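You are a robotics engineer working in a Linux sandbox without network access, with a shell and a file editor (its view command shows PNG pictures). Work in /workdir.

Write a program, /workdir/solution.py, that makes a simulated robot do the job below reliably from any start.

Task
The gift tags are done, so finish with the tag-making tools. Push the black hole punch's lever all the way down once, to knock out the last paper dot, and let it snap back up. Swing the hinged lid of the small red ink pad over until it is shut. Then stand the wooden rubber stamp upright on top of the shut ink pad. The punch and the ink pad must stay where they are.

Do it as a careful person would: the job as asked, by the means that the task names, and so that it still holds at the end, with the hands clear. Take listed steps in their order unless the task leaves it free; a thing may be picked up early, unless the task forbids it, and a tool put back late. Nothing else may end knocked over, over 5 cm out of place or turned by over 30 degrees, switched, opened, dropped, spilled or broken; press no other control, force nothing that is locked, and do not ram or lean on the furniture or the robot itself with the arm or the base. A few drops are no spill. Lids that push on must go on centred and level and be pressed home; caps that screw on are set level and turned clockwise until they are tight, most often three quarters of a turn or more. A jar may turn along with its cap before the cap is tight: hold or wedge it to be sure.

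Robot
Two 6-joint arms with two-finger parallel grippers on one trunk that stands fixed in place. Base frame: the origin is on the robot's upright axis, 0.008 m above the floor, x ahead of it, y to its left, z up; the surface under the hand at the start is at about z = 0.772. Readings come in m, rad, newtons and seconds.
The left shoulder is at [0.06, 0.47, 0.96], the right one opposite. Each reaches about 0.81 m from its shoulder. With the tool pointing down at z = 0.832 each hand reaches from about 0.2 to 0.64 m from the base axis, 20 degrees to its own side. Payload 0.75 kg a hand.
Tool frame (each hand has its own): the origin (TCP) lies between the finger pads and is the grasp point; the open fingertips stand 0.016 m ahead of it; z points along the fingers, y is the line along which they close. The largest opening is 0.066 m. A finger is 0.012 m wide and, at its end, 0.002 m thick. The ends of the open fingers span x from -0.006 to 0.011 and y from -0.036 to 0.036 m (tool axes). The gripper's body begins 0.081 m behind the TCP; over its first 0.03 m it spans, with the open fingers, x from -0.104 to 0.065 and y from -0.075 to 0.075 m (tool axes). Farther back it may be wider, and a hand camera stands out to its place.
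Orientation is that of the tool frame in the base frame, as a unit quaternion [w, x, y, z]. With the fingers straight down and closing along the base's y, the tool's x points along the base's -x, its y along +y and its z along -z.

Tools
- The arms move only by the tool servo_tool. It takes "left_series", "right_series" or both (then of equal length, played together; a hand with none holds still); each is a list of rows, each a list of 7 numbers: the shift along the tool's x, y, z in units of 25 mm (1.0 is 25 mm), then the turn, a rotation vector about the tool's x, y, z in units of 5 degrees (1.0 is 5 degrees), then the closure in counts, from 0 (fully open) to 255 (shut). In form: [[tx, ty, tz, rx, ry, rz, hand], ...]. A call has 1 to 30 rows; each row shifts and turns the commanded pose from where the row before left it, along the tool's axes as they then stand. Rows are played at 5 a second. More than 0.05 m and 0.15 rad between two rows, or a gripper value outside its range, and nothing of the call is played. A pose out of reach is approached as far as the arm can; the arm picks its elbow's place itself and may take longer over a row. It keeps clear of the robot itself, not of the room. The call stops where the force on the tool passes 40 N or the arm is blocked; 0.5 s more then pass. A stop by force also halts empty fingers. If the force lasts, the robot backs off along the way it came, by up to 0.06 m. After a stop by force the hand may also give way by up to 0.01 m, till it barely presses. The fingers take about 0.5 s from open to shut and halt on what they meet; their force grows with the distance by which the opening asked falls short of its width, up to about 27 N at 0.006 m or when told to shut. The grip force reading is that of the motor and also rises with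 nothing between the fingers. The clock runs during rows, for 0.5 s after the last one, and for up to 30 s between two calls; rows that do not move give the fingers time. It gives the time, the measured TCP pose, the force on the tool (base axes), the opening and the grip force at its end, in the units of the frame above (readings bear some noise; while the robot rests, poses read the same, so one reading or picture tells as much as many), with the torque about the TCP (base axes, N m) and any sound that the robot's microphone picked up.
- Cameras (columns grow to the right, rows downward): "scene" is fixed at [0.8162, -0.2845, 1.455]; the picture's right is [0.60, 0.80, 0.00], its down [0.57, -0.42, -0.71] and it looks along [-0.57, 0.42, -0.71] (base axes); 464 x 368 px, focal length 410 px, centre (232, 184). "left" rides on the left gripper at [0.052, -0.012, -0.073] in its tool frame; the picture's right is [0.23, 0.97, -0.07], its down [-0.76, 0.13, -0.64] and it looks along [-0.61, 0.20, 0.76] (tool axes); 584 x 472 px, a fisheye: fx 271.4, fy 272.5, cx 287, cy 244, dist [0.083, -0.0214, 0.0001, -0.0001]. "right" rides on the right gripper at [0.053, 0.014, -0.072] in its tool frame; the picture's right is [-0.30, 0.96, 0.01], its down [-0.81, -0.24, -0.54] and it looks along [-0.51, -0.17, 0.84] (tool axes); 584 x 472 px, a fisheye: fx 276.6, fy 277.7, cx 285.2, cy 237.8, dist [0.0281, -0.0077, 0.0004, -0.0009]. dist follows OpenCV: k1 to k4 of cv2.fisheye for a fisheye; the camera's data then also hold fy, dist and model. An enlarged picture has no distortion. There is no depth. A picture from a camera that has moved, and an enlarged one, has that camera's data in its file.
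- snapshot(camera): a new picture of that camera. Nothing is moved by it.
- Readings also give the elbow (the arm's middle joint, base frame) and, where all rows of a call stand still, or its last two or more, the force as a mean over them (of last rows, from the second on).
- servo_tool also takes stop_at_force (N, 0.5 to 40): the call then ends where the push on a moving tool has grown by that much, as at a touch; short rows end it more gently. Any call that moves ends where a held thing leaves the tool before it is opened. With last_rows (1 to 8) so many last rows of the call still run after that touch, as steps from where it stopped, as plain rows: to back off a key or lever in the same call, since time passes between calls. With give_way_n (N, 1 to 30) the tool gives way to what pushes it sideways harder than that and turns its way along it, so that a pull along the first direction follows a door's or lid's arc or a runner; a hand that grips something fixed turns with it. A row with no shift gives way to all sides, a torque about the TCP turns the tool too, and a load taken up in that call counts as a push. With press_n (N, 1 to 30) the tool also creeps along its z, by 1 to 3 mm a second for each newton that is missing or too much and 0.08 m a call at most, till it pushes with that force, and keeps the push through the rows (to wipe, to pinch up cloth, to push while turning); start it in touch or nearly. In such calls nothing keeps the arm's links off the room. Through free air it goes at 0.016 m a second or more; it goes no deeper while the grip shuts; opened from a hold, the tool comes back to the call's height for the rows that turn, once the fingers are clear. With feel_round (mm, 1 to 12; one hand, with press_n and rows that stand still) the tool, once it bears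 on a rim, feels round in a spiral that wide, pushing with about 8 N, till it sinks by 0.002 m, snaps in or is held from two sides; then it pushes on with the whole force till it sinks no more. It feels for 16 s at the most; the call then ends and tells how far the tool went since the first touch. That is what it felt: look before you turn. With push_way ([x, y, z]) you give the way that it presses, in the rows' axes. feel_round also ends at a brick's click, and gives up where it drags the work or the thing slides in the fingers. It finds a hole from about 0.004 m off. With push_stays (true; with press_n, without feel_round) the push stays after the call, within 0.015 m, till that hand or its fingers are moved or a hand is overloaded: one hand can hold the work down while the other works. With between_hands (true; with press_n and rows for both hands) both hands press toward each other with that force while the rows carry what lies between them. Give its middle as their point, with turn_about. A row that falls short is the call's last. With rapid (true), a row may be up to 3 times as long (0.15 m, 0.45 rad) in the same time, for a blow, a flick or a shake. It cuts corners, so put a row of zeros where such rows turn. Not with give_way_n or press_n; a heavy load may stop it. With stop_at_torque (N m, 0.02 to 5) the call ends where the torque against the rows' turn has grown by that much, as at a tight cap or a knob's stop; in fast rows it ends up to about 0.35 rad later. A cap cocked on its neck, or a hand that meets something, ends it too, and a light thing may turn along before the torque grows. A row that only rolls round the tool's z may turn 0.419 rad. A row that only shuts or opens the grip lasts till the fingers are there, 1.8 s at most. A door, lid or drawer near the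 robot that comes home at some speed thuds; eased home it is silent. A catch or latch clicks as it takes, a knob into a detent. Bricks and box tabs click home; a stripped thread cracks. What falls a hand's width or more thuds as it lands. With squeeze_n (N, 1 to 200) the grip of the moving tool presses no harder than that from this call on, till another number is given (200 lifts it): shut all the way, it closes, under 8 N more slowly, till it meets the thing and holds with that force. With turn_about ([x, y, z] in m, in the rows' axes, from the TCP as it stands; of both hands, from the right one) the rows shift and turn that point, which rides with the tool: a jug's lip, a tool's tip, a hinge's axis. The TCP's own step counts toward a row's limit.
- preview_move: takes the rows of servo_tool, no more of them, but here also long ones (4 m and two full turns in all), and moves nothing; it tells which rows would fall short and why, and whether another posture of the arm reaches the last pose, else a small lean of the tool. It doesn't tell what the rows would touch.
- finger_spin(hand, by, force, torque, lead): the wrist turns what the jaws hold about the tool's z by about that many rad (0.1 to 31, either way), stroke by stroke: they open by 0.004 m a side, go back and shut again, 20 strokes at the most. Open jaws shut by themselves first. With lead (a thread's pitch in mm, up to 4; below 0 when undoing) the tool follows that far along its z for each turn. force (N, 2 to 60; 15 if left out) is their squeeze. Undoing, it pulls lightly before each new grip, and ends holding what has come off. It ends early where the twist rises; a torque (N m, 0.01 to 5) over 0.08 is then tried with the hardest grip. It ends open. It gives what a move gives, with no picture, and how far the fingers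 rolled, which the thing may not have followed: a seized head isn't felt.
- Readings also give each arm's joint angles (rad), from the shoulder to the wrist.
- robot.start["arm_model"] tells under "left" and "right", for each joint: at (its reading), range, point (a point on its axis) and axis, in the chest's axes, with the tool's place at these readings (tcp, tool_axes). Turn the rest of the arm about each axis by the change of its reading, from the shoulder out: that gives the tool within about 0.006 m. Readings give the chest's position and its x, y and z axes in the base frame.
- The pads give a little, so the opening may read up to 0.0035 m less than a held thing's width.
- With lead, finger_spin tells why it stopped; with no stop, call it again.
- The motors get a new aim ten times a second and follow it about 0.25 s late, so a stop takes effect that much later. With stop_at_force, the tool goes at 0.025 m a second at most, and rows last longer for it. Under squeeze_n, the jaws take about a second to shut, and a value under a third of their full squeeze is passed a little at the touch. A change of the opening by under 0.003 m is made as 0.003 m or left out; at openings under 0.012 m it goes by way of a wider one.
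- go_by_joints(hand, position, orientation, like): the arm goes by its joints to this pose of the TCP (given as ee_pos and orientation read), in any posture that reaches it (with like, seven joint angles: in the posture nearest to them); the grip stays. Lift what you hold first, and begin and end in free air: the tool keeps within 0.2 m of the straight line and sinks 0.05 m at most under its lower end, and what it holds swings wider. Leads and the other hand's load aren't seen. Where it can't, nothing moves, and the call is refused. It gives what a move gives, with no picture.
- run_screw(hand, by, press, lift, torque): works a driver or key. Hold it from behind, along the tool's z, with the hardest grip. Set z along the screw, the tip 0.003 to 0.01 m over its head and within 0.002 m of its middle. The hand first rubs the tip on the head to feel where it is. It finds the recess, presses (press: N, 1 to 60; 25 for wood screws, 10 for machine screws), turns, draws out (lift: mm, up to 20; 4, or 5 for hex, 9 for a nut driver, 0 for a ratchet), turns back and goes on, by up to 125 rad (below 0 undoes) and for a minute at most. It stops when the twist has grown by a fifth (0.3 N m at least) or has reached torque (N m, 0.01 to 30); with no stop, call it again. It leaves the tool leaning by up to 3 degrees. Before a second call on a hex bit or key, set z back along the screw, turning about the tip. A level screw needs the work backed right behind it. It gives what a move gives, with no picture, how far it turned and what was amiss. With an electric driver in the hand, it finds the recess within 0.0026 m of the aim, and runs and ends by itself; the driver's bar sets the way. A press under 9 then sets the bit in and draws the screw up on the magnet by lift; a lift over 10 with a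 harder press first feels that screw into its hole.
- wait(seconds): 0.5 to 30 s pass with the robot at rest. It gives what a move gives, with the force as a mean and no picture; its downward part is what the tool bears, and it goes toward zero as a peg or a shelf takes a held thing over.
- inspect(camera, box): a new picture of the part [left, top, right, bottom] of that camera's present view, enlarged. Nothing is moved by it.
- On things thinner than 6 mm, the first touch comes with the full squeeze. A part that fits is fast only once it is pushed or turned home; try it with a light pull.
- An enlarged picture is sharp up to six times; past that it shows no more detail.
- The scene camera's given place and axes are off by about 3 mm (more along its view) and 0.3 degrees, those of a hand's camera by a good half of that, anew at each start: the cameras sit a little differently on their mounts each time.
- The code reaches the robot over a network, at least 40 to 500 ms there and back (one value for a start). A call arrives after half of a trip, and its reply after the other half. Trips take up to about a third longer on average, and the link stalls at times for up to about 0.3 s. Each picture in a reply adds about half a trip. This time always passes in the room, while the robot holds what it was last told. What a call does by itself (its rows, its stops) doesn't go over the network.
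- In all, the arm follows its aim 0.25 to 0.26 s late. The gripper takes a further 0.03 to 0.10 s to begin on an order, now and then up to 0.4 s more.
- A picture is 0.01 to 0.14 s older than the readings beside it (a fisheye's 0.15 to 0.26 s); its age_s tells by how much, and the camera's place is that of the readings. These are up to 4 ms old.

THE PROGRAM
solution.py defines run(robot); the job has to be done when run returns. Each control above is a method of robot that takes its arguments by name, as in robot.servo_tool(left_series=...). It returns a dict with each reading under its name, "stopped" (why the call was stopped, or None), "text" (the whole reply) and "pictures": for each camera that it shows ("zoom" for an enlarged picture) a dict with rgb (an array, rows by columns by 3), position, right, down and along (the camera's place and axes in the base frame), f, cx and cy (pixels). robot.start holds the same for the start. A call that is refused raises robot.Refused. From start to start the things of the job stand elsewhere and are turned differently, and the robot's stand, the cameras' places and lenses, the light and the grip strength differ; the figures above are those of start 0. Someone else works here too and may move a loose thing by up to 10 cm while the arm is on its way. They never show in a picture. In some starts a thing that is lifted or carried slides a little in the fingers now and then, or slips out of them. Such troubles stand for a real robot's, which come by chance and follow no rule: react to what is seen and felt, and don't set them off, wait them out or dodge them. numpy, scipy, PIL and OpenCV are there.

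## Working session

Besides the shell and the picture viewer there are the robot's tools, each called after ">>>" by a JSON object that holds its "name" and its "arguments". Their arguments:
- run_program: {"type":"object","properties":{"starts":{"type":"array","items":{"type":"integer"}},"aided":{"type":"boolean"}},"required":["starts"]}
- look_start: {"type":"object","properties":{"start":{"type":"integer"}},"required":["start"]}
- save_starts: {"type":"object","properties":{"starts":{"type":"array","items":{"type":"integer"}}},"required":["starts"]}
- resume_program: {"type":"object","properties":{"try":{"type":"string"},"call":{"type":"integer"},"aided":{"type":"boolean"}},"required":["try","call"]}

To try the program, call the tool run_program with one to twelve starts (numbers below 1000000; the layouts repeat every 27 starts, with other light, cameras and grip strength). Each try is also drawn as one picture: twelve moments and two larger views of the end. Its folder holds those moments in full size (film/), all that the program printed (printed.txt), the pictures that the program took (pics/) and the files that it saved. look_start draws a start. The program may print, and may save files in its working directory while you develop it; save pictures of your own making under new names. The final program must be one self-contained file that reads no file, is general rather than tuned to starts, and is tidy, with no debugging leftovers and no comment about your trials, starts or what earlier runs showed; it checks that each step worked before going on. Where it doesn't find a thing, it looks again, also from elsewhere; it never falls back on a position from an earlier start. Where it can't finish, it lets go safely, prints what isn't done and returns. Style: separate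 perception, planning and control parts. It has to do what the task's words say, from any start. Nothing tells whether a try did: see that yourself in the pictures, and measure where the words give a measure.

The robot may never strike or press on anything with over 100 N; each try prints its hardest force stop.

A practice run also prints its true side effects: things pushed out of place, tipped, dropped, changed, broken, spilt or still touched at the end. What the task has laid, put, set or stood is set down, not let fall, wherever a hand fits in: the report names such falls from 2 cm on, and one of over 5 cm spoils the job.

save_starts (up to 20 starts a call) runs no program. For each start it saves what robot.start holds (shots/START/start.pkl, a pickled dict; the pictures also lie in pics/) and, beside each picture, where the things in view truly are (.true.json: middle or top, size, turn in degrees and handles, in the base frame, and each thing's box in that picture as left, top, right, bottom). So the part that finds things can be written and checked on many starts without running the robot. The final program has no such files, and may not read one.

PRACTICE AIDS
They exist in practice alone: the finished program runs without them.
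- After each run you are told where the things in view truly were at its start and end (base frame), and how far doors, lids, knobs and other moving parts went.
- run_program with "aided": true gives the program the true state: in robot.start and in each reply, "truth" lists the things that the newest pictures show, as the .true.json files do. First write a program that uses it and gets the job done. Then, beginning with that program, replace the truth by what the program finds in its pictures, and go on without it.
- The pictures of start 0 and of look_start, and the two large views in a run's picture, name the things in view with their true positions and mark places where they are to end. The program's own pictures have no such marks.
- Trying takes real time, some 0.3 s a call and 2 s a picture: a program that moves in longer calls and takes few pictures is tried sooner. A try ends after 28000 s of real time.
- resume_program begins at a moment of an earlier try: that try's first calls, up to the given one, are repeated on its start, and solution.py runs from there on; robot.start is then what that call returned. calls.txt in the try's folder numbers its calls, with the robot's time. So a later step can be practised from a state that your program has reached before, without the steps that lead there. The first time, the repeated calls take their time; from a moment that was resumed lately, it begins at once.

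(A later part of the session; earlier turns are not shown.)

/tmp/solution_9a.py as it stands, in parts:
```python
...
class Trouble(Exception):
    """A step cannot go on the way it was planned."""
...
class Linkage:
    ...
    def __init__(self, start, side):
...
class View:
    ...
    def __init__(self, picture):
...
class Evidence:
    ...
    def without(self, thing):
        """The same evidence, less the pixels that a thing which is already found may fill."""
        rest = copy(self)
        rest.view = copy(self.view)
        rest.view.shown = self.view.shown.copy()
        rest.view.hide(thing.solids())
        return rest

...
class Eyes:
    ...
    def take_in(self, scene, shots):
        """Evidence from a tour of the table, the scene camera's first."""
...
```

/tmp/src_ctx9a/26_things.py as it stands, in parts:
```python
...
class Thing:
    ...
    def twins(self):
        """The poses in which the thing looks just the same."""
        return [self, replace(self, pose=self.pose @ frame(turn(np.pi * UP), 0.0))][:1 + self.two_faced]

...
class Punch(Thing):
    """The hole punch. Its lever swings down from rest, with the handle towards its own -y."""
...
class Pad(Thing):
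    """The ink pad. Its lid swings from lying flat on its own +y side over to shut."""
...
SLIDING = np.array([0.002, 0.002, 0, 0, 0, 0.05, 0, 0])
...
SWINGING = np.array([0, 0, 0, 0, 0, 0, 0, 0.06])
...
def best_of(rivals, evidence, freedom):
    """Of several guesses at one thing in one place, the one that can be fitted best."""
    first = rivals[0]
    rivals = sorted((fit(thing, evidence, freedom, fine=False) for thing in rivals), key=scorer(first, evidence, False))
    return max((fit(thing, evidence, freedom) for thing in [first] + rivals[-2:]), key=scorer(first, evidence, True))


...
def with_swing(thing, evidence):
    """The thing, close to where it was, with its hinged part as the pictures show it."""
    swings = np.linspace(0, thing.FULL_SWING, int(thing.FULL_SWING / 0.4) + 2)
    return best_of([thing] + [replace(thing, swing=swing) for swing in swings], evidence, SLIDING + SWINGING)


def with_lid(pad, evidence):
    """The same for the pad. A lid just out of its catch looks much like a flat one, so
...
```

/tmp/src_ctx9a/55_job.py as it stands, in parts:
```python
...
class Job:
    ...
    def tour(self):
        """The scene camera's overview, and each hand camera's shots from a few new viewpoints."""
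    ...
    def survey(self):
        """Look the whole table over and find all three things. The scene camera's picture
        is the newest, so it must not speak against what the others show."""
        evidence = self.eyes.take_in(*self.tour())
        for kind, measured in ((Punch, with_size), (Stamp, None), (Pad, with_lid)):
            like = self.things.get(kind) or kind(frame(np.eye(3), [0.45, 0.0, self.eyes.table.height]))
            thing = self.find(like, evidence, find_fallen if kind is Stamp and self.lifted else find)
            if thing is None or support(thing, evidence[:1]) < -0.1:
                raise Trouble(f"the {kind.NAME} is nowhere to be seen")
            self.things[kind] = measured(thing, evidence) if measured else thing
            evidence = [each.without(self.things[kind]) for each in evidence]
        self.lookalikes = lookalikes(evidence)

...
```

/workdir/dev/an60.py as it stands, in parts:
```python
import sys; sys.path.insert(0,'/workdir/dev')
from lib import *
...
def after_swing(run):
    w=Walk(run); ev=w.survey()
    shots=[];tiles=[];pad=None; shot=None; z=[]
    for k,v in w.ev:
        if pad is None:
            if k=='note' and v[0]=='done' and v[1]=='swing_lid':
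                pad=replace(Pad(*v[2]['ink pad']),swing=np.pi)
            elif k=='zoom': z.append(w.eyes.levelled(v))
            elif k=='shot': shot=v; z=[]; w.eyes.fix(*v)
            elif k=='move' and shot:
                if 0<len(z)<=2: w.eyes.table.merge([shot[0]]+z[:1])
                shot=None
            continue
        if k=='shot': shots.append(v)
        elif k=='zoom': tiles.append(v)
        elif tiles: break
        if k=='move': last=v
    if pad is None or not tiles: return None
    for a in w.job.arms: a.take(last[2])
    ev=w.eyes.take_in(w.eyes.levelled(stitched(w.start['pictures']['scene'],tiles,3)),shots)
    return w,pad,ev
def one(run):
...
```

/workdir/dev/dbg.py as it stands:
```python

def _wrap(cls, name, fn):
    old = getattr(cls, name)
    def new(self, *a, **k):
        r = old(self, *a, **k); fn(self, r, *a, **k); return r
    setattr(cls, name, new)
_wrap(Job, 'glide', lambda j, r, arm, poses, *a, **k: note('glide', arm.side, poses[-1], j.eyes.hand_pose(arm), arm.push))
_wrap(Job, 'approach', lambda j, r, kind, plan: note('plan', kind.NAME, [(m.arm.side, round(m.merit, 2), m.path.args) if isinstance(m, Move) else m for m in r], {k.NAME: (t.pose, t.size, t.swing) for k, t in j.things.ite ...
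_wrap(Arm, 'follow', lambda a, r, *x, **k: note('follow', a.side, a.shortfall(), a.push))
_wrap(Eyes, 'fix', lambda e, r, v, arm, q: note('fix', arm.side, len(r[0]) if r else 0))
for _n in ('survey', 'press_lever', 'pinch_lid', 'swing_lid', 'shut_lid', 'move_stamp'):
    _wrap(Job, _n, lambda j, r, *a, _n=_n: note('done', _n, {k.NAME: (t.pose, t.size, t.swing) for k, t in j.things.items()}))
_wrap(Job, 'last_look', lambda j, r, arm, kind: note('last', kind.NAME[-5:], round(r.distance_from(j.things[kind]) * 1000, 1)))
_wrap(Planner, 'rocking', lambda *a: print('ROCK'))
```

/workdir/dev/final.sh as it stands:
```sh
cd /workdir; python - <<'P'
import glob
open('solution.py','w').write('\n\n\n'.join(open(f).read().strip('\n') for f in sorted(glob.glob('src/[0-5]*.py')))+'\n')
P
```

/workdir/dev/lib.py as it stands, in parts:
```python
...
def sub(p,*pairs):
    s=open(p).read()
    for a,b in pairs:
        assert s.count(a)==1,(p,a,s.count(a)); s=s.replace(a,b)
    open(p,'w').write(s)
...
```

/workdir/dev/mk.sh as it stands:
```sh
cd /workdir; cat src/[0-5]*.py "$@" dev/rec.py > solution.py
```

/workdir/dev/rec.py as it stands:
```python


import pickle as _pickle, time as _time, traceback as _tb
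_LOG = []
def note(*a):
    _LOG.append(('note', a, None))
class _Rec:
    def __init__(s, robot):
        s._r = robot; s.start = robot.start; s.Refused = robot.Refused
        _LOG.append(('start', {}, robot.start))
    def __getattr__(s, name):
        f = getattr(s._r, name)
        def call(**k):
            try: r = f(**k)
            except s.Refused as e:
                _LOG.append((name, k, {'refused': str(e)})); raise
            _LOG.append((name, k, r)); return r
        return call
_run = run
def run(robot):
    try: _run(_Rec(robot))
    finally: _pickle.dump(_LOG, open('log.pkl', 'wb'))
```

View /workdir/v/a.png

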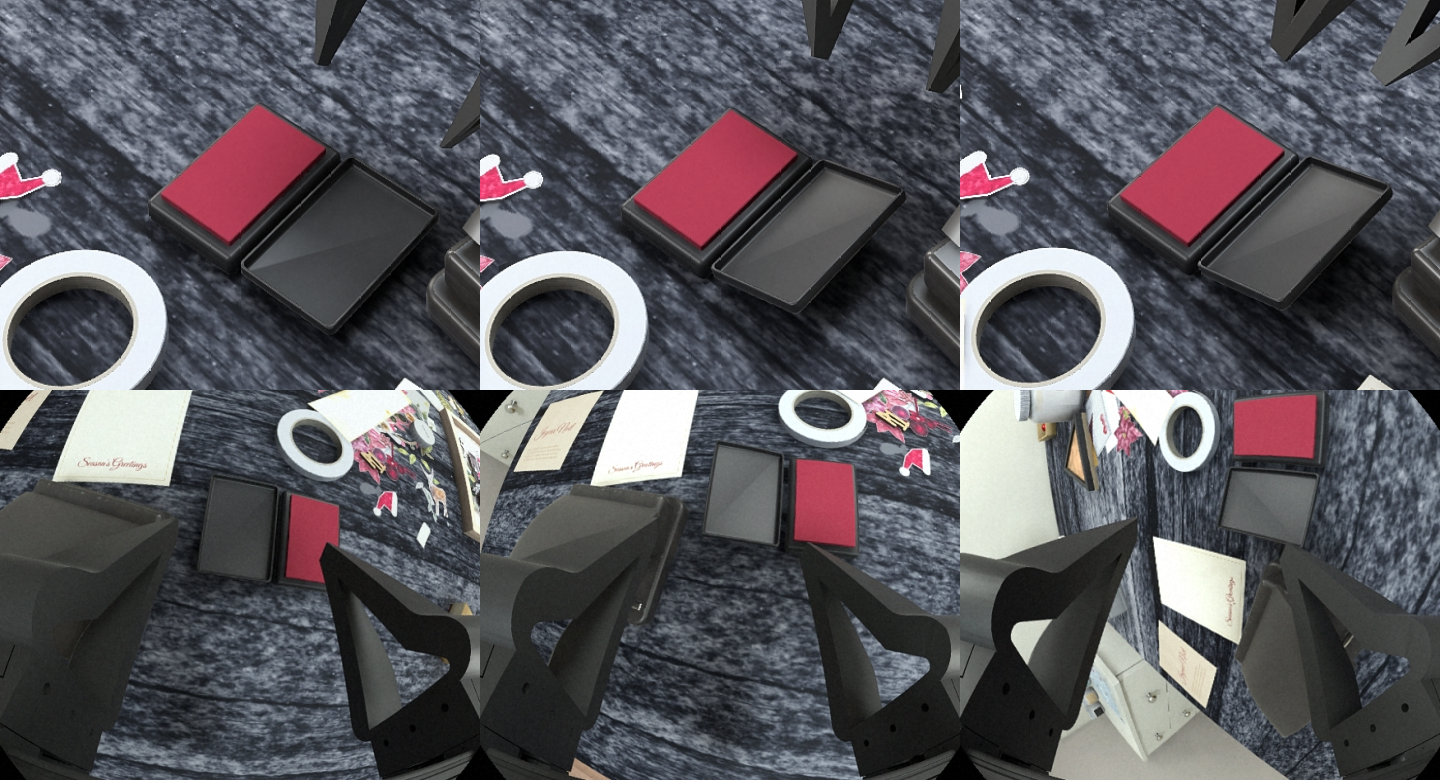

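```bash
cd /workdir && python - <<'E'
import sys; sys.path.insert(0,'/workdir/dev')
from lib import *
sub('/workdir/src/26_things.py',
("""    return best_of([thing] + [replace(thing, swing=swing) for swing in swings], evidence, SLIDING + SWINGING)
""","""    best = best_of([thing] + [replace(thing, swing=swing) for swing in swings], evidence, SLIDING + SWINGING)
    return min(best.twins(), key=thing.distance_from)
"""))
sub('/workdir/src/55_job.py',
("""            evidence = self.eyes.take_in(*self.tour())
            pad = with_lid(""","""            evidence = [each.without(self.things[Punch]) for each in self.eyes.take_in(*self.tour())]
            pad = with_lid("""))
sub('/workdir/dev/an60.py',("pad=replace(Pad(*v[2]['ink pad']),swing=np.pi)","pad=replace(Pad(*v[2]['ink pad']),swing=np.pi); punch=Punch(*v[2]['hole punch'])"),
("    return w,pad,ev","    return w,pad,[e.without(punch) for e in ev]"))
E
export OMP_NUM_THREADS=1 OPENBLAS_NUM_THREADS=1; time python dev/an60.py 067 058 053 052 051
```

```text
051_start108 d1.5 xy [0.82 1.07] yaw 0 swing 3.14 like 0.66 strayed False
051_start109 d1.8 xy [ 1.12 -0.03] yaw -1 swing 3.14 like 0.64 strayed False
051_start110 d1.4 xy [0.18 0.68] yaw -1 swing 3.14 like 0.59 strayed False
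051_start111 d4.1 xy [ 0.43 -1.77] yaw 5 swing 3.14 like 0.69 strayed False
051_start112 d0.5 xy [ 0.24 -0.44] yaw -0 swing 3.14 like 0.63 strayed False
051_start113 d3.2 xy [-2.39  2.07] yaw 0 swing 3.14 like 0.64 strayed False
051_start114 d1.0 xy [-0.73  0.69] yaw -0 swing 3.14 like 0.69 strayed False
051_start115 d1.7 xy [ 0.89 -1.23] yaw 0 swing 3.14 like 0.52 strayed False
051_start117 d1.5 xy [-0.04 -0.25] yaw 3 swing 3.14 like 0.56 strayed False
052_start113 d3.2 xy [-2.    1.06] yaw 2 swing 3.14 like 0.64 strayed False
052_start118 d1.0 xy [ 0.32 -0.98] yaw 0 swing 3.14 like 0.66 strayed False
052_start119 d0.9 xy [0.06 0.24] yaw 1 swing 3.14 like 0.63 strayed False
052_start120 d1.5 xy [0.29 1.49] yaw -0 swing 3.14 like 0.68 strayed False
052_start121 d3.7 xy [2.85 0.98] yaw 1 swing 3.14 like 0.67 strayed False
052_start122 d1.8 xy [0.08 0.9 ] yaw -2 swing 3.14 like 0.54 strayed False
052_start123 d3.1 xy [1.49 2.24] yaw 1 swing 3.14 like 0.56 strayed False
052_start124 d4.3 xy [-0.61 -2.22] yaw 4 swing 3.14 like 0.58 strayed False
053_start125 d1.0 xy [1.   0.07] yaw 0 swing 3.14 like 0.51 strayed False
053_start126 d7.0 xy [-2.72 -4.23] yaw -4 swing 3.14 like 0.63 strayed False
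053_start127 d2.0 xy [ 0.43 -1.44] yaw -1 swing 3.14 like 0.60 strayed False
053_start128 d6.0 xy [-1.58 -4.24] yaw 3 swing 3.14 like 0.68 strayed False
053_start129 d1.4 xy [-0.63 -0.92] yaw -1 swing 3.14 like 0.64 strayed False
053_start130 d2.6 xy [ 0.8  -0.78] yaw -3 swing 3.14 like 0.66 strayed False
053_start131 d3.9 xy [ 0.56 -3.67] yaw -0 swing 3.14 like 0.62 strayed False
053_start132 d1.3 xy [-0.17 -0.77] yaw -1 swing 3.14 like 0.63 strayed False
053_start133 d1.7 xy [-1.2   0.93] yaw -0 swing 3.14 like 0.57 strayed False
053_start161 d0.6 xy [-0.    0.25] yaw 1 swing 3.14 like 0.58 strayed False
058_start2715 d2.2 xy [ 1.54 -0.43] yaw 1 swing 3.14 like 0.63 strayed False
067_start2724 d2.2 xy [-1.3   0.34] yaw -2 swing 3.14 like 0.62 strayed False
067_start2730 d1.0 xy [0.45 0.22] yaw 1 swing 3.14 like 0.61 strayed False
real	5m26.250s
user	10m34.208s
sys	0m2.656s
```

```bash
cd /workdir && bash dev/final.sh && awk 'length>120' solution.py | wc -l && python -m py_compile solution.py && diff /tmp/solution_9a.py solution.py; cp solution.py /tmp/solution_9b.py
```

```text
0
996c996,997
<     return best_of([thing] + [replace(thing, swing=swing) for swing in swings], evidence, SLIDING + SWINGING)
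---
>     best = best_of([thing] + [replace(thing, swing=swing) for swing in swings], evidence, SLIDING + SWINGING)
>     return min(best.twins(), key=thing.distance_from)
1879c1880
<             evidence = self.eyes.take_in(*self.tour())
---
>             evidence = [each.without(self.things[Punch]) for each in self.eyes.take_in(*self.tour())]
```

>>> {"name": "run_program", "arguments": {"starts": [5409,5410,5411,5412,5413,5414,5415,5416,5417,5418,5419,5420]}}

```text
start 5409: the program ran to its end; ended at 437 s after 205 calls; force stops 0; side effects: none; picture: runs/068_start5409/film.png
truly, at the start (base frame, m): hole punch lever middle [0.424, 0.156, 0.843], turned to -0.0 degrees (shut 0.0, open 16.0); ink pad lid middle [0.46, 0.021, 0.796], turned to -0.0 degrees (shut 0.0, open 180.0); rubber stamp middle [0.344, -0.276, 0.825], turned 22.0 degrees; red ink pad middle [0.47, -0.035, 0.794], turned 10.0 degrees; hole punch middle [0.43, 0.148, 0.805], turned -145.0 degrees; greeting card middle [0.59, 0.167, 0.786], turned -91.0 degrees; foam tape roll middle [0.602, 0.003, 0.79], turned -91.0 degrees; paper hat cutout middle [0.566, -0.081, 0.787], turned 47.0 degrees; fox card middle [0.549, -0.203, 0.786], turned -75.0 degrees; plywood sledge shape middle [0.613, -0.064, 0.788], turned 69.0 degrees; paper poinsettia middle [0.616, -0.061, 0.786], turned 62.0 degrees; paper poinsettia middle [0.633, -0.046, 0.786], turned -15.0 degrees; paper baubles cutout middle [0.628, -0.1, 0.787], turned -131.0 degrees; paper poinsettia middle [0.647, -0.068, 0.786], turned -2.0 degrees; frosted paper sprig middle [0.605, -0.156, 0.786], turned 45.0 degrees; patterned paper sheet middle [0.606, 0.348, 0.786], its own corners [[0.547, 0.418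, 0.786], [0.536, 0.289, 0.786], [0.666, 0.278, 0.786], [0.677, 0.408, 0.786]], 100% lying open
truly, at the end (base frame, m): hole punch lever middle [0.424, 0.156, 0.843], turned to -0.0 degrees (shut 0.0, open 16.0); ink pad lid middle [0.473, -0.036, 0.801], turned to 180.0 degrees (shut 0.0, open 180.0); rubber stamp middle [0.473, -0.037, 0.842], turned 12.0 degrees; red ink pad middle [0.473, -0.037, 0.794], turned 11.0 degrees; hole punch middle [0.43, 0.148, 0.805], turned -145.0 degrees; fox card middle [0.549, -0.203, 0.786], turned -75.0 degrees; patterned paper sheet middle [0.606, 0.348, 0.786], its own corners [[0.547, 0.418, 0.786], [0.536, 0.289, 0.786], [0.666, 0.278, 0.786], [0.677, 0.408, 0.786]], 100% lying open; greeting card middle [0.59, 0.167, 0.786], turned -91.0 degrees
truly, parts that move: hole punch lever turns from 0 (shut) to 16 (open) degrees: -0 at the start, -0 to 16 on the way, -0 at the end; ink pad lid turns from 0 (shut) to 180 (open) degrees: -0 at the start, -0 to 180 on the way, 180 at the end
Trouble: there is no free way for the arm.
Done: the punch was pressed once, and the stamp stands on the shut ink pad.

start 5410: the program ran to its end; ended at 642 s after 293 calls; force stops 0; side effects: none; picture: runs/068_start5410/film.png
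truly, at the start (base frame, m): hole punch lever middle [0.404, 0.245, 0.836], turned to -0.0 degrees (shut 0.0, open 16.0); ink pad lid middle [0.339, 0.155, 0.792], turned to -0.0 degrees (shut 0.0, open 180.0); rubber stamp middle [0.315, -0.158, 0.82], turned -63.0 degrees; red ink pad middle [0.387, 0.125, 0.789], turned 58.0 degrees; hole punch middle [0.41, 0.253, 0.799], turned -38.0 degrees; fox card middle [0.54, -0.024, 0.782], turned -24.0 degrees; paper hat cutout middle [0.553, 0.017, 0.782], turned 77.0 degrees; greeting card middle [0.559, 0.267, 0.782], turned -90.0 degrees; frosted paper sprig middle [0.581, -0.054, 0.782], turned 46.0 degrees; plywood sledge shape middle [0.586, 0.037, 0.784], turned 71.0 degrees; paper poinsettia middle [0.589, 0.04, 0.782], turned 64.0 degrees; foam tape roll middle [0.573, 0.104, 0.786], turned -89.0 degrees; paper baubles cutout middle [0.603, 0.003, 0.783], turned -130.0 degrees; patterned paper sheet middle [0.568, 0.45, 0.782], its own corners [[0.506, 0.518, 0.782], [0.5, 0.388, 0.782], [0.629, 0.381, 0.782], [0.636, 0.511, 0.782]], 100% lying open; paper deer cutout middle [0.604, -0.072, 0.782], turned 24.0 degrees; paper poinsettia middle [0.606, 0.056, 0.782], turned -14.0 degrees
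truly, at the end (base frame, m): hole punch lever middle [0.404, 0.245, 0.836], turned to -0.0 degrees (shut 0.0, open 16.0); ink pad lid middle [0.387, 0.126, 0.797], turned to 180.0 degrees (shut 0.0, open 180.0); rubber stamp middle [0.387, 0.125, 0.838], turned -125.0 degrees; red ink pad middle [0.388, 0.125, 0.789], turned 56.0 degrees; hole punch middle [0.41, 0.253, 0.799], turned -38.0 degrees; patterned paper sheet middle [0.568, 0.45, 0.782], its own corners [[0.506, 0.518, 0.782], [0.5, 0.388, 0.782], [0.629, 0.381, 0.782], [0.636, 0.511, 0.782]], 100% lying open; greeting card middle [0.559, 0.267, 0.782], turned -90.0 degrees; clear wrapper middle [0.57, -0.384, 0.787], its own corners [[0.536, -0.38, 0.782], [0.544, -0.404, 0.782], [0.602, -0.38, 0.782], [0.598, -0.366, 0.782]], 72% lying open
truly, parts that move: hole punch lever turns from 0 (shut) to 16 (open) degrees: -0 at the start, -0 to 16 on the way, -0 at the end; ink pad lid turns from 0 (shut) to 180 (open) degrees: -0 at the start, -0 to 180 on the way, 180 at the end
Trouble: the ink pad is no longer where it was.
Trouble: the ink pad is no longer where it was.
Trouble: the ink pad is no longer where it was.
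Trouble: the ink pad is no longer where it was.
Done: the punch was pressed once, and the stamp stands on the shut ink pad.

start 5411: the program ran to its end; ended at 375 s after 156 calls; force stops 0; side effects: none; picture: runs/068_start5411/film.png
truly, at the start (base frame, m): hole punch lever middle [0.407, 0.265, 0.839], turned to -0.0 degrees (shut 0.0, open 16.0); ink pad lid middle [0.338, 0.033, 0.794], turned to -0.0 degrees (shut 0.0, open 180.0); rubber stamp middle [0.439, -0.043, 0.822], turned -92.0 degrees; red ink pad middle [0.352, -0.021, 0.791], turned 15.0 degrees; hole punch middle [0.416, 0.26, 0.801], turned -118.0 degrees; fox card middle [0.541, -0.04, 0.784], turned -67.0 degrees; paper hat cutout middle [0.581, 0.034, 0.784], turned 90.0 degrees; frosted paper sprig middle [0.611, -0.031, 0.783], turned 50.0 degrees; paper deer cutout middle [0.635, -0.047, 0.784], turned 27.0 degrees; paper baubles cutout middle [0.63, 0.027, 0.785], turned -127.0 degrees; plywood sledge shape middle [0.612, 0.061, 0.786], turned 74.0 degrees; paper poinsettia middle [0.615, 0.064, 0.783], turned 67.0 degrees; foam tape roll middle [0.595, 0.127, 0.788], turned -86.0 degrees; greeting card middle [0.571, 0.301, 0.783], turned -62.0 degrees; paper snowball cutout middle [0.647, 0.041, 0.784], turned 16.0 degrees; paper poinsettia middle [0.63, 0.081, 0.784], turned -10.0 degrees
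truly, at the end (base frame, m): hole punch lever middle [0.407, 0.265, 0.839], turned to -0.0 degrees (shut 0.0, open 16.0); ink pad lid middle [0.354, -0.021, 0.798], turned to 180.0 degrees (shut 0.0, open 180.0); rubber stamp middle [0.354, -0.02, 0.839], turned -165.0 degrees; red ink pad middle [0.355, -0.022, 0.791], turned 14.0 degrees; hole punch middle [0.416, 0.26, 0.801], turned -118.0 degrees; greeting card middle [0.571, 0.301, 0.783], turned -62.0 degrees; patterned paper sheet middle [0.571, 0.472, 0.784], its own corners [[0.506, 0.537, 0.784], [0.506, 0.407, 0.783], [0.636, 0.407, 0.783], [0.636, 0.537, 0.783]], 100% lying open; clear wrapper middle [0.618, -0.36, 0.788], its own corners [[0.583, -0.359, 0.783], [0.593, -0.382, 0.783], [0.65, -0.355, 0.783], [0.645, -0.341, 0.784]], 72% lying open
truly, parts that move: hole punch lever turns from 0 (shut) to 16 (open) degrees: -0 at the start, -0 to 16 on the way, -0 at the end; ink pad lid turns from 0 (shut) to 180 (open) degrees: -0 at the start, -0 to 180 on the way, 180 at the end
Done: the punch was pressed once, and the stamp stands on the shut ink pad.

start 5412: the program ran to its end; ended at 369 s after 166 calls; force stops 0; side effects: none; picture: runs/068_start5412/film.png
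truly, at the start (base frame, m): hole punch lever middle [0.476, 0.222, 0.839], turned to -0.0 degrees (shut 0.0, open 16.0); ink pad lid middle [0.444, -0.031, 0.793], turned to -0.0 degrees (shut 0.0, open 180.0); rubber stamp middle [0.378, -0.135, 0.822], turned 76.0 degrees; red ink pad middle [0.425, 0.023, 0.791], turned -160.0 degrees; fox card middle [0.578, -0.145, 0.783], turned 178.0 degrees
truly, at the end (base frame, m): hole punch lever middle [0.476, 0.222, 0.839], turned to -0.0 degrees (shut 0.0, open 16.0); ink pad lid middle [0.427, 0.022, 0.798], turned to 180.0 degrees (shut 0.0, open 180.0); rubber stamp middle [0.428, 0.023, 0.839], turned 22.0 degrees; red ink pad middle [0.427, 0.024, 0.791], turned -159.0 degrees; hole punch middle [0.482, 0.23, 0.801], turned -40.0 degrees; clear wrapper middle [0.6, -0.402, 0.788], its own corners [[0.566, -0.395, 0.783], [0.572, -0.42, 0.783], [0.633, -0.4, 0.783], [0.63, -0.386, 0.783]], 72% lying open; fox card middle [0.578, -0.145, 0.783], turned 178.0 degrees
truly, parts that move: hole punch lever turns from 0 (shut) to 16 (open) degrees: -0 at the start, -0 to 16 on the way, -0 at the end; ink pad lid turns from 0 (shut) to 180 (open) degrees: -0 at the start, -0 to 180 on the way, 180 at the end
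Done: the punch was pressed once, and the stamp stands on the shut ink pad.

start 5413: the program ran to its end; ended at 325 s after 153 calls; force stops 0; side effects: none; picture: runs/068_start5413/film.png
truly, at the start (base frame, m): hole punch lever middle [0.442, 0.128, 0.839], turned to -0.0 degrees (shut 0.0, open 16.0); ink pad lid middle [0.461, 0.022, 0.795], turned to -0.0 degrees (shut 0.0, open 180.0); rubber stamp middle [0.398, -0.274, 0.823], turned 19.0 degrees; red ink pad middle [0.444, -0.032, 0.792], turned -17.0 degrees; hole punch middle [0.452, 0.125, 0.802], turned -108.0 degrees; greeting card middle [0.583, 0.173, 0.784], turned -78.0 degrees; foam tape roll middle [0.615, 0.001, 0.789], turned -84.0 degrees; paper hat cutout middle [0.589, -0.079, 0.785], turned 70.0 degrees; fox card middle [0.578, -0.214, 0.785], turned 169.0 degrees; plywood sledge shape middle [0.634, -0.064, 0.787], turned 76.0 degrees; paper poinsettia middle [0.637, -0.061, 0.784], turned 69.0 degrees; paper poinsettia middle [0.652, -0.044, 0.785], turned -9.0 degrees; patterned paper sheet middle [0.579, 0.345, 0.785], its own corners [[0.512, 0.408, 0.785], [0.516, 0.278, 0.784], [0.646, 0.282, 0.784], [0.642, 0.412, 0.784]], 100% lying open; paper baubles cutout middle [0.653, -0.097, 0.785], turned -125.0 degrees; paper poinsettia middle [0.668, -0.063, 0.785], turned 5.0 degrees; frosted paper sprig middle [0.636, -0.156, 0.784], turned 51.0 degrees
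truly, at the end (base frame, m): hole punch lever middle [0.442, 0.128, 0.839], turned to -0.0 degrees (shut 0.0, open 16.0); ink pad lid middle [0.447, -0.035, 0.799], turned to 180.0 degrees (shut 0.0, open 180.0); rubber stamp middle [0.448, -0.033, 0.84], turned -12.0 degrees; red ink pad middle [0.446, -0.036, 0.792], turned -12.0 degrees; hole punch middle [0.452, 0.125, 0.802], turned -109.0 degrees; patterned paper sheet middle [0.579, 0.345, 0.785], its own corners [[0.512, 0.408, 0.785], [0.516, 0.278, 0.784], [0.646, 0.282, 0.784], [0.642, 0.412, 0.784]], 100% lying open; fox card middle [0.578, -0.214, 0.785], turned 169.0 degrees; greeting card middle [0.583, 0.173, 0.784], turned -78.0 degrees
truly, parts that move: hole punch lever turns from 0 (shut) to 16 (open) degrees: -0 at the start, -0 to 16 on the way, -0 at the end; ink pad lid turns from 0 (shut) to 180 (open) degrees: -0 at the start, -0 to 180 on the way, 180 at the end
Done: the punch was pressed once, and the stamp stands on the shut ink pad.

start 5414: the program ran to its end; ended at 391 s after 179 calls; force stops 0; side effects: none; picture: runs/068_start5414/film.png
truly, at the start (base frame, m): hole punch lever middle [0.437, 0.191, 0.839], turned to -0.0 degrees (shut 0.0, open 16.0); ink pad lid middle [0.555, -0.026, 0.795], turned to -0.0 degrees (shut 0.0, open 180.0); rubber stamp middle [0.466, -0.1, 0.823], turned 38.0 degrees; red ink pad middle [0.519, 0.018, 0.792], turned -141.0 degrees; hole punch middle [0.447, 0.19, 0.802], turned -97.0 degrees; fox card middle [0.608, -0.074, 0.785], turned -52.0 degrees; paper hat cutout middle [0.596, -0.019, 0.785], turned 103.0 degrees; frosted paper sprig middle [0.627, -0.095, 0.784], turned 47.0 degrees; paper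 deer cutout middle [0.65, -0.112, 0.785], turned 25.0 degrees; plywood sledge shape middle [0.63, -0.003, 0.787], turned 72.0 degrees; paper baubles cutout middle [0.647, -0.037, 0.786], turned -129.0 degrees; paper poinsettia middle [0.633, 0.0, 0.784], turned 65.0 degrees
truly, at the end (base frame, m): hole punch lever middle [0.437, 0.191, 0.839], turned to -0.0 degrees (shut 0.0, open 16.0); ink pad lid middle [0.521, 0.019, 0.799], turned to 180.0 degrees (shut 0.0, open 180.0); rubber stamp middle [0.52, 0.021, 0.841], turned 38.0 degrees; red ink pad middle [0.52, 0.02, 0.792], turned -142.0 degrees; hole punch middle [0.446, 0.19, 0.802], turned -97.0 degrees; greeting card middle [0.593, 0.235, 0.785], turned -77.0 degrees
truly, parts that move: hole punch lever turns from 0 (shut) to 16 (open) degrees: -0 at the start, -0 to 16 on the way, -0 at the end; ink pad lid turns from 0 (shut) to 180 (open) degrees: -0 at the start, -0 to 180 on the way, 180 at the end
Done: the punch was pressed once, and the stamp stands on the shut ink pad.

start 5415: the program ran to its end; ended at 316 s after 161 calls; force stops 0; side effects: none; picture: runs/068_start5415/film.png
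truly, at the start (base frame, m): hole punch lever middle [0.449, 0.196, 0.842], turned to -0.0 degrees (shut 0.0, open 16.0); ink pad lid middle [0.505, 0.099, 0.798], turned to -0.0 degrees (shut 0.0, open 180.0); rubber stamp middle [0.574, -0.225, 0.827], turned -103.0 degrees; red ink pad middle [0.473, 0.052, 0.796], turned -35.0 degrees; hole punch middle [0.459, 0.197, 0.805], turned -84.0 degrees; fox card middle [0.585, -0.081, 0.788], turned -13.0 degrees; greeting card middle [0.617, 0.244, 0.788], turned -29.0 degrees; foam tape roll middle [0.645, 0.077, 0.792], turned -84.0 degrees; paper hat cutout middle [0.637, -0.017, 0.788], turned 121.0 degrees; patterned paper sheet middle [0.608, 0.421, 0.788], its own corners [[0.54, 0.483, 0.788], [0.545, 0.353, 0.788], [0.675, 0.358, 0.788], [0.67, 0.488, 0.788]], 100% lying open; frosted paper sprig middle [0.667, -0.08, 0.788], turned 52.0 degrees; plywood sledge shape middle [0.664, 0.012, 0.79], turned 76.0 degrees; paper poinsettia middle [0.667, 0.015, 0.788], turned 69.0 degrees; paper baubles cutout middle [0.683, -0.021, 0.789], turned -124.0 degrees; paper deer cutout middle [0.692, -0.096, 0.789], turned 30.0 degrees; paper poinsettia middle [0.682, 0.032, 0.788], turned -8.0 degrees
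truly, at the end (base frame, m): hole punch lever middle [0.449, 0.196, 0.842], turned to -0.0 degrees (shut 0.0, open 16.0); ink pad lid middle [0.474, 0.052, 0.803], turned to 180.0 degrees (shut 0.0, open 180.0); rubber stamp middle [0.472, 0.051, 0.844], turned -35.0 degrees; red ink pad middle [0.473, 0.051, 0.796], turned -35.0 degrees; hole punch middle [0.459, 0.197, 0.805], turned -84.0 degrees; greeting card middle [0.617, 0.244, 0.788], turned -29.0 degrees
truly, parts that move: hole punch lever turns from 0 (shut) to 16 (open) degrees: -0 at the start, -0 to 16 on the way, -0 at the end; ink pad lid turns from 0 (shut) to 180 (open) degrees: -0 at the start, -0 to 180 on the way, 180 at the end
Done: the punch was pressed once, and the stamp stands on the shut ink pad.

start 5416: the program ran to its end; ended at 454 s after 178 calls; force stops 0; side effects: none; picture: runs/068_start5416/film.png
truly, at the start (base frame, m): hole punch lever middle [0.54, 0.222, 0.841], turned to -0.0 degrees (shut 0.0, open 16.0); ink pad lid middle [0.406, 0.098, 0.794], turned to -0.0 degrees (shut 0.0, open 180.0); rubber stamp middle [0.474, -0.2, 0.822], turned 167.0 degrees; red ink pad middle [0.462, 0.101, 0.791], turned 93.0 degrees; fox card middle [0.676, -0.15, 0.784], turned -72.0 degrees; hole punch middle [0.548, 0.229, 0.802], turned -47.0 degrees; paper hat cutout middle [0.688, 0.003, 0.784], turned 118.0 degrees
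truly, at the end (base frame, m): hole punch lever middle [0.541, 0.222, 0.841], turned to -0.0 degrees (shut 0.0, open 16.0); ink pad lid middle [0.463, 0.1, 0.798], turned to 180.0 degrees (shut 0.0, open 180.0); rubber stamp middle [0.465, 0.1, 0.84], turned 98.0 degrees; red ink pad middle [0.465, 0.1, 0.791], turned 95.0 degrees; hole punch middle [0.548, 0.229, 0.802], turned -47.0 degrees
truly, parts that move: hole punch lever turns from 0 (shut) to 16 (open) degrees: -0 at the start, -0 to 16 on the way, -0 at the end; ink pad lid turns from 0 (shut) to 180 (open) degrees: -0 at the start, -0 to 180 on the way, 180 at the end
Done: the punch was pressed once, and the stamp stands on the shut ink pad.

start 5417: the program ran to its end; ended at 375 s after 186 calls; force stops 0; side effects: none; picture: runs/068_start5417/film.png
truly, at the start (base frame, m): hole punch lever middle [0.453, 0.208, 0.842], turned to -0.0 degrees (shut 0.0, open 16.0); ink pad lid middle [0.507, -0.018, 0.795], turned to -0.0 degrees (shut 0.0, open 180.0); rubber stamp middle [0.414, -0.074, 0.823], turned 177.0 degrees; red ink pad middle [0.501, -0.074, 0.792], turned -6.0 degrees; hole punch middle [0.464, 0.21, 0.803], turned -82.0 degrees; fox card middle [0.557, -0.154, 0.785], turned -60.0 degrees; paper hat cutout middle [0.576, -0.014, 0.785], turned 127.0 degrees; frosted paper sprig middle [0.611, -0.1, 0.784], turned 44.0 degrees; paper deer cutout middle [0.634, -0.119, 0.785], turned 22.0 degrees; greeting card middle [0.603, 0.239, 0.784], turned -77.0 degrees; foam tape roll middle [0.611, 0.059, 0.789], turned -92.0 degrees; plywood sledge shape middle [0.621, -0.009, 0.786], turned 68.0 degrees; paper baubles cutout middle [0.636, -0.044, 0.785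], turned -132.0 degrees; paper poinsettia middle [0.624, -0.006, 0.784], turned 61.0 degrees; paper poinsettia middle [0.655, -0.013, 0.785], turned -3.0 degrees; small paper poinsettia middle [0.664, -0.033, 0.785], turned 86.0 degrees
truly, at the end (base frame, m): hole punch lever middle [0.454, 0.208, 0.842], turned to -0.0 degrees (shut 0.0, open 16.0); ink pad lid middle [0.506, -0.076, 0.799], turned to 180.0 degrees (shut 0.0, open 180.0); rubber stamp middle [0.506, -0.079, 0.84], turned 174.0 degrees; red ink pad middle [0.506, -0.077, 0.792], turned -6.0 degrees; hole punch middle [0.464, 0.21, 0.803], turned -82.0 degrees; fox card middle [0.557, -0.154, 0.785], turned -60.0 degrees; clear wrapper middle [0.584, -0.428, 0.789], its own corners [[0.55, -0.423, 0.784], [0.557, -0.448, 0.784], [0.617, -0.426, 0.784], [0.613, -0.412, 0.785]], 72% lying open; greeting card middle [0.603, 0.239, 0.784], turned -77.0 degrees
truly, parts that move: hole punch lever turns from 0 (shut) to 16 (open) degrees: -0 at the start, -0 to 16 on the way, -0 at the end; ink pad lid turns from 0 (shut) to 180 (open) degrees: -0 at the start, -0 to 180 on the way, 180 at the end
Done: the punch was pressed once, and the stamp stands on the shut ink pad.

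start 5418: the program ran to its end; ended at 380 s after 161 calls; force stops 0; side effects: none; picture: runs/068_start5418/film.png
truly, at the start (base frame, m): hole punch lever middle [0.439, 0.162, 0.832], turned to -0.0 degrees (shut 0.0, open 16.0); ink pad lid middle [0.439, -0.047, 0.788], turned to -0.0 degrees (shut 0.0, open 180.0); rubber stamp middle [0.467, -0.163, 0.816], turned 173.0 degrees; red ink pad middle [0.432, 0.009, 0.785], turned -173.0 degrees; hole punch middle [0.448, 0.161, 0.795], turned -94.0 degrees; fox card middle [0.555, -0.116, 0.778], turned -69.0 degrees; paper hat cutout middle [0.59, -0.055, 0.778], turned 94.0 degrees; frosted paper sprig middle [0.617, -0.122, 0.777], turned 47.0 degrees; foam tape roll middle [0.608, 0.037, 0.782], turned -89.0 degrees; greeting card middle [0.591, 0.211, 0.777], turned -81.0 degrees; paper deer cutout middle [0.64, -0.139, 0.778], turned 25.0 degrees; plywood sledge shape middle [0.622, -0.03, 0.779], turned 71.0 degrees; paper baubles cutout middle [0.638, -0.064, 0.778], turned -129.0 degrees; paper poinsettia middle [0.625, -0.027, 0.777], turned 64.0 degrees; paper snowball cutout middle [0.657, -0.052, 0.777], turned 13.0 degrees; paper poinsettia middle [0.641, -0.011, 0.778], turned -13.0 degrees
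truly, at the end (base frame, m): hole punch lever middle [0.438, 0.162, 0.832], turned to -0.0 degrees (shut 0.0, open 16.0); ink pad lid middle [0.432, 0.01, 0.792], turned to 180.0 degrees (shut 0.0, open 180.0); rubber stamp middle [0.431, 0.012, 0.833], turned -175.0 degrees; red ink pad middle [0.432, 0.011, 0.785], turned -174.0 degrees; hole punch middle [0.448, 0.161, 0.795], turned -94.0 degrees; greeting card middle [0.591, 0.211, 0.777], turned -81.0 degrees; patterned paper sheet middle [0.601, 0.382, 0.777], its own corners [[0.539, 0.45, 0.777], [0.533, 0.32, 0.777], [0.663, 0.315, 0.777], [0.668, 0.444, 0.777]], 100% lying open
truly, parts that move: hole punch lever turns from 0 (shut) to 16 (open) degrees: -0 at the start, -0 to 16 on the way, -0 at the end; ink pad lid turns from 0 (shut) to 180 (open) degrees: -0 at the start, -0 to 180 on the way, 180 at the end
Done: the punch was pressed once, and the stamp stands on the shut ink pad.

start 5419: the program ran to its end; ended at 402 s after 201 calls; force stops 0; side effects: none; picture: runs/068_start5419/film.png
truly, at the start (base frame, m): hole punch lever middle [0.464, 0.162, 0.83], turned to -0.0 degrees (shut 0.0, open 16.0); ink pad lid middle [0.409, 0.031, 0.783], turned to -0.0 degrees (shut 0.0, open 180.0); rubber stamp middle [0.418, -0.072, 0.812], turned 121.0 degrees; red ink pad middle [0.355, 0.047, 0.781], turned -107.0 degrees; fox card middle [0.543, -0.175, 0.773], turned -50.0 degrees; hole punch middle [0.475, 0.163, 0.791], turned -83.0 degrees; paper hat cutout middle [0.582, -0.071, 0.774], turned 68.0 degrees; plywood sledge shape middle [0.619, -0.054, 0.775], turned 65.0 degrees; foam tape roll middle [0.613, 0.014, 0.777], turned -95.0 degrees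; frosted paper sprig middle [0.605, -0.145, 0.773], turned 41.0 degrees; paper poinsettia middle [0.623, -0.051, 0.773], turned 58.0 degrees; paper baubles cutout middle [0.632, -0.09, 0.774], turned -135.0 degrees; paper poinsettia middle [0.641, -0.037, 0.774], turned -19.0 degrees; paper deer cutout middle [0.626, -0.165, 0.774], turned 18.0 degrees; paper poinsettia middle [0.653, -0.06, 0.773], turned -6.0 degrees; small paper poinsettia middle [0.662, -0.08, 0.774], turned 83.0 degrees
truly, at the end (base frame, m): hole punch lever middle [0.465, 0.162, 0.83], turned to -0.0 degrees (shut 0.0, open 16.0); ink pad lid middle [0.353, 0.052, 0.788], turned to 180.0 degrees (shut 0.0, open 180.0); rubber stamp middle [0.351, 0.053, 0.829], turned -109.0 degrees; red ink pad middle [0.351, 0.052, 0.781], turned -109.0 degrees; hole punch middle [0.475, 0.163, 0.791], turned -83.0 degrees; fox card middle [0.543, -0.175, 0.773], turned -50.0 degrees
truly, parts that move: hole punch lever turns from 0 (shut) to 16 (open) degrees: -0 at the start, -0 to 16 on the way, -0 at the end; ink pad lid turns from 0 (shut) to 180 (open) degrees: -0 at the start, -0 to 180 on the way, 180 at the end
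Done: the punch was pressed once, and the stamp stands on the shut ink pad.

start 5420: the program ran to its end; ended at 378 s after 167 calls; force stops 0; side effects: none; picture: runs/068_start5420/film.png
truly, at the start (base frame, m): hole punch lever middle [0.485, 0.195, 0.842], turned to -0.0 degrees (shut 0.0, open 16.0); ink pad lid middle [0.408, 0.0, 0.798], turned to -0.0 degrees (shut 0.0, open 180.0); rubber stamp middle [0.449, -0.21, 0.826], turned -36.0 degrees; red ink pad middle [0.457, 0.026, 0.795], turned 118.0 degrees; fox card middle [0.534, -0.159, 0.788], turned -104.0 degrees; hole punch middle [0.493, 0.189, 0.805], turned -122.0 degrees; paper hat cutout middle [0.599, -0.056, 0.788], turned 44.0 degrees; frosted paper sprig middle [0.629, -0.128, 0.787], turned 38.0 degrees; paper deer cutout middle [0.65, -0.149, 0.788], turned 16.0 degrees; plywood sledge shape middle [0.647, -0.037, 0.79], turned 63.0 degrees; paper baubles cutout middle [0.658, -0.074, 0.789], turned -138.0 degrees; paper poinsettia middle [0.65, -0.035, 0.787], turned 56.0 degrees; foam tape roll middle [0.643, 0.031, 0.792], turned -97.0 degrees; paper poinsettia middle [0.669, -0.022, 0.788], turned -22.0 degrees; paper poinsettia middle [0.681, -0.044, 0.788], turned -8.0 degrees; small paper poinsettia middle [0.688, -0.065, 0.788], turned 81.0 degrees
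truly, at the end (base frame, m): hole punch lever middle [0.485, 0.194, 0.842], turned to -0.0 degrees (shut 0.0, open 16.0); ink pad lid middle [0.459, 0.028, 0.802], turned to 180.0 degrees (shut 0.0, open 180.0); rubber stamp middle [0.459, 0.03, 0.844], turned -57.0 degrees; red ink pad middle [0.46, 0.029, 0.795], turned 121.0 degrees; hole punch middle [0.493, 0.189, 0.805], turned -122.0 degrees; fox card middle [0.534, -0.159, 0.788], turned -104.0 degrees; clear wrapper middle [0.572, -0.452, 0.793], its own corners [[0.539, -0.444, 0.787], [0.543, -0.469, 0.787], [0.605, -0.453, 0.787], [0.602, -0.438, 0.788]], 72% lying open
truly, parts that move: hole punch lever turns from 0 (shut) to 16 (open) degrees: -0 at the start, -0 to 16 on the way, -0 at the end; ink pad lid turns from 0 (shut) to 180 (open) degrees: -0 at the start, -0 to 180 on the way, 180 at the end
Done: the punch was pressed once, and the stamp stands on the shut ink pad.
```

```bash
cd /workdir && cat > dev/tb.py <<'E'

import traceback as _tb
_oldinit = Trouble.__init__
def _newinit(self, *a):
    Exception.__init__(self, *a)
    print('  at', [f'{f.name}' for f in _tb.extract_stack()[-7:-1]])
Trouble.__init__ = _newinit
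E
bash dev/mk.sh dev/dbg.py dev/tb.py; ls runs/068_start5410/pics/*.png | xargs -n1 basename | sed 's/.png//' | tr '\n' ' '
```

```text
000_left 000_right 000_scene 007_left 010_left 012_left 015_left 019_right 021_right 024_right 026_right 029_zoom 030_zoom 031_zoom 032_zoom 033_zoom 034_zoom 035_zoom 036_zoom 039_left 040_zoom 041_zoom 045_left 046_zoom 062_left 063_zoom 066_left 067_zoom 068_zoom 075_left 076_zoom 092_left 093_zoom 096_left 097_zoom 100_left 101_zoom 102_zoom 106_left 108_left 110_left 113_left 116_right 119_right 121_right 123_right 125_zoom 126_zoom 127_zoom 128_zoom 130_zoom 131_zoom 132_zoom 133_zoom 136_left 137_zoom 138_zoom 141_left 144_left 146_left 148_left 152_right 154_right 156_right 158_right 160_zoom 161_zoom 162_zoom 163_zoom 164_zoom 165_zoom 166_zoom 167_zoom 170_left 171_zoom 172_zoom 175_left 177_left 180_left 182_left 185_right 187_right 189_right 192_right 194_zoom 195_zoom 196_zoom 197_zoom 198_zoom 199_zoom 200_zoom 201_zoom 204_left 205_zoom 206_zoom 209_left 211_left 213_left 216_left 219_right 221_right 223_right 225_right 227_zoom 228_zoom 229_zoom 230_zoom 231_zoom 232_zoom 233_zoom 234_zoom 237_left 238_zoom 239_zoom 242_right 247_left 248_zoom 254_left 255_zoom 272_left 274_left 276_left 279_left 282_right 284_right 286_right 288_right 290_zoom 291_zoom 292_zoom 293_zoom 294_zoom 295_zoom 296_zoom 297_zoom 301_right 302_zoom 303_zoom 305_right 306_zoom 308_right 309_zoom 314_right 315_zoom 325_right 326_zoom 328_zoom 
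```

>>> {"name": "run_program", "arguments": {"starts": [5409,5410], "aided": true}}

```text
start 5409: the program ran to its end; ended at 426 s after 206 calls; force stops 0; side effects: none; picture: runs/069_start5409/film.png
truly, at the start (base frame, m): hole punch lever middle [0.424, 0.156, 0.843], turned to -0.0 degrees (shut 0.0, open 16.0); ink pad lid middle [0.46, 0.021, 0.796], turned to -0.0 degrees (shut 0.0, open 180.0); rubber stamp middle [0.344, -0.276, 0.825], turned 22.0 degrees; red ink pad middle [0.47, -0.035, 0.794], turned 10.0 degrees; hole punch middle [0.43, 0.148, 0.805], turned -145.0 degrees; greeting card middle [0.59, 0.167, 0.786], turned -91.0 degrees; foam tape roll middle [0.602, 0.003, 0.79], turned -91.0 degrees; paper hat cutout middle [0.566, -0.081, 0.787], turned 47.0 degrees; fox card middle [0.549, -0.203, 0.786], turned -75.0 degrees; plywood sledge shape middle [0.613, -0.064, 0.788], turned 69.0 degrees; paper poinsettia middle [0.616, -0.061, 0.786], turned 62.0 degrees; paper poinsettia middle [0.633, -0.046, 0.786], turned -15.0 degrees; paper baubles cutout middle [0.628, -0.1, 0.787], turned -131.0 degrees; paper poinsettia middle [0.647, -0.068, 0.786], turned -2.0 degrees; frosted paper sprig middle [0.605, -0.156, 0.786], turned 45.0 degrees; patterned paper sheet middle [0.606, 0.348, 0.786], its own corners [[0.547, 0.418, 0.786], [0.536, 0.289, 0.786], [0.666, 0.278, 0.786], [0.677, 0.408, 0.786]], 100% lying open
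truly, at the end (base frame, m): hole punch lever middle [0.424, 0.156, 0.843], turned to -0.0 degrees (shut 0.0, open 16.0); ink pad lid middle [0.474, -0.034, 0.801], turned to 180.0 degrees (shut 0.0, open 180.0); rubber stamp middle [0.475, -0.036, 0.842], turned 9.0 degrees; red ink pad middle [0.474, -0.036, 0.794], turned 9.0 degrees; hole punch middle [0.43, 0.147, 0.805], turned -145.0 degrees; fox card middle [0.549, -0.203, 0.786], turned -75.0 degrees; patterned paper sheet middle [0.606, 0.348, 0.786], its own corners [[0.547, 0.418, 0.786], [0.536, 0.289, 0.786], [0.666, 0.278, 0.786], [0.677, 0.408, 0.786]], 100% lying open; greeting card middle [0.59, 0.167, 0.786], turned -91.0 degrees
truly, parts that move: hole punch lever turns from 0 (shut) to 16 (open) degrees: -0 at the start, -0 to 16 on the way, -0 at the end; ink pad lid turns from 0 (shut) to 180 (open) degrees: -0 at the start, -0 to 180 on the way, 180 at the end
  at ['new', 'shut_lid', 'new', 'swing_lid', 'travel', 'route']
Trouble: there is no free way for the arm.
Done: the punch was pressed once, and the stamp stands on the shut ink pad.

start 5410: the program ran to its end; ended at 629 s after 285 calls; force stops 0; side effects: none; picture: runs/069_start5410/film.png
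truly, at the start (base frame, m): hole punch lever middle [0.404, 0.245, 0.836], turned to -0.0 degrees (shut 0.0, open 16.0); ink pad lid middle [0.339, 0.155, 0.792], turned to -0.0 degrees (shut 0.0, open 180.0); rubber stamp middle [0.315, -0.158, 0.82], turned -63.0 degrees; red ink pad middle [0.387, 0.125, 0.789], turned 58.0 degrees; hole punch middle [0.41, 0.253, 0.799], turned -38.0 degrees; fox card middle [0.54, -0.024, 0.782], turned -24.0 degrees; paper hat cutout middle [0.553, 0.017, 0.782], turned 77.0 degrees; greeting card middle [0.559, 0.267, 0.782], turned -90.0 degrees; frosted paper sprig middle [0.581, -0.054, 0.782], turned 46.0 degrees; plywood sledge shape middle [0.586, 0.037, 0.784], turned 71.0 degrees; paper poinsettia middle [0.589, 0.04, 0.782], turned 64.0 degrees; foam tape roll middle [0.573, 0.104, 0.786], turned -89.0 degrees; paper baubles cutout middle [0.603, 0.003, 0.783], turned -130.0 degrees; patterned paper sheet middle [0.568, 0.45, 0.782], its own corners [[0.506, 0.518, 0.782], [0.5, 0.388, 0.782], [0.629, 0.381, 0.782], [0.636, 0.511, 0.782]], 100% lying open; paper deer cutout middle [0.604, -0.072, 0.782], turned 24.0 degrees; paper poinsettia middle [0.606, 0.056, 0.782], turned -14.0 degrees
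truly, at the end (base frame, m): hole punch lever middle [0.404, 0.245, 0.836], turned to -0.0 degrees (shut 0.0, open 16.0); ink pad lid middle [0.388, 0.125, 0.797], turned to 180.0 degrees (shut 0.0, open 180.0); rubber stamp middle [0.39, 0.124, 0.838], turned -123.0 degrees; red ink pad middle [0.389, 0.124, 0.789], turned 58.0 degrees; hole punch middle [0.41, 0.253, 0.799], turned -38.0 degrees; patterned paper sheet middle [0.568, 0.45, 0.782], its own corners [[0.506, 0.518, 0.782], [0.5, 0.388, 0.782], [0.629, 0.381, 0.782], [0.636, 0.511, 0.782]], 100% lying open; greeting card middle [0.559, 0.267, 0.782], turned -90.0 degrees; clear wrapper middle [0.57, -0.384, 0.787], its own corners [[0.536, -0.38, 0.782], [0.544, -0.404, 0.782], [0.602, -0.38, 0.782], [0.598, -0.366, 0.782]], 72% lying open
truly, parts that move: hole punch lever turns from 0 (shut) to 16 (open) degrees: -0 at the start, -0 to 16 on the way, -0 at the end; ink pad lid turns from 0 (shut) to 180 (open) degrees: -0 at the start, -0 to 180 on the way, 180 at the end
  at ['persevere', 'new', 'shut_lid', 'new', 'approach', 'look_again']
Trouble: the ink pad is no longer where it was.
  at ['persevere', 'new', 'shut_lid', 'new', 'approach', 'look_again']
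Trouble: the ink pad is no longer where it was.
  at ['persevere', 'new', 'shut_lid', 'new', 'approach', 'look_again']
Trouble: the ink pad is no longer where it was.
  at ['persevere', 'new', 'shut_lid', 'new', 'approach', 'look_again']
Trouble: the ink pad is no longer where it was.
Done: the punch was pressed once, and the stamp stands on the shut ink pad.
```

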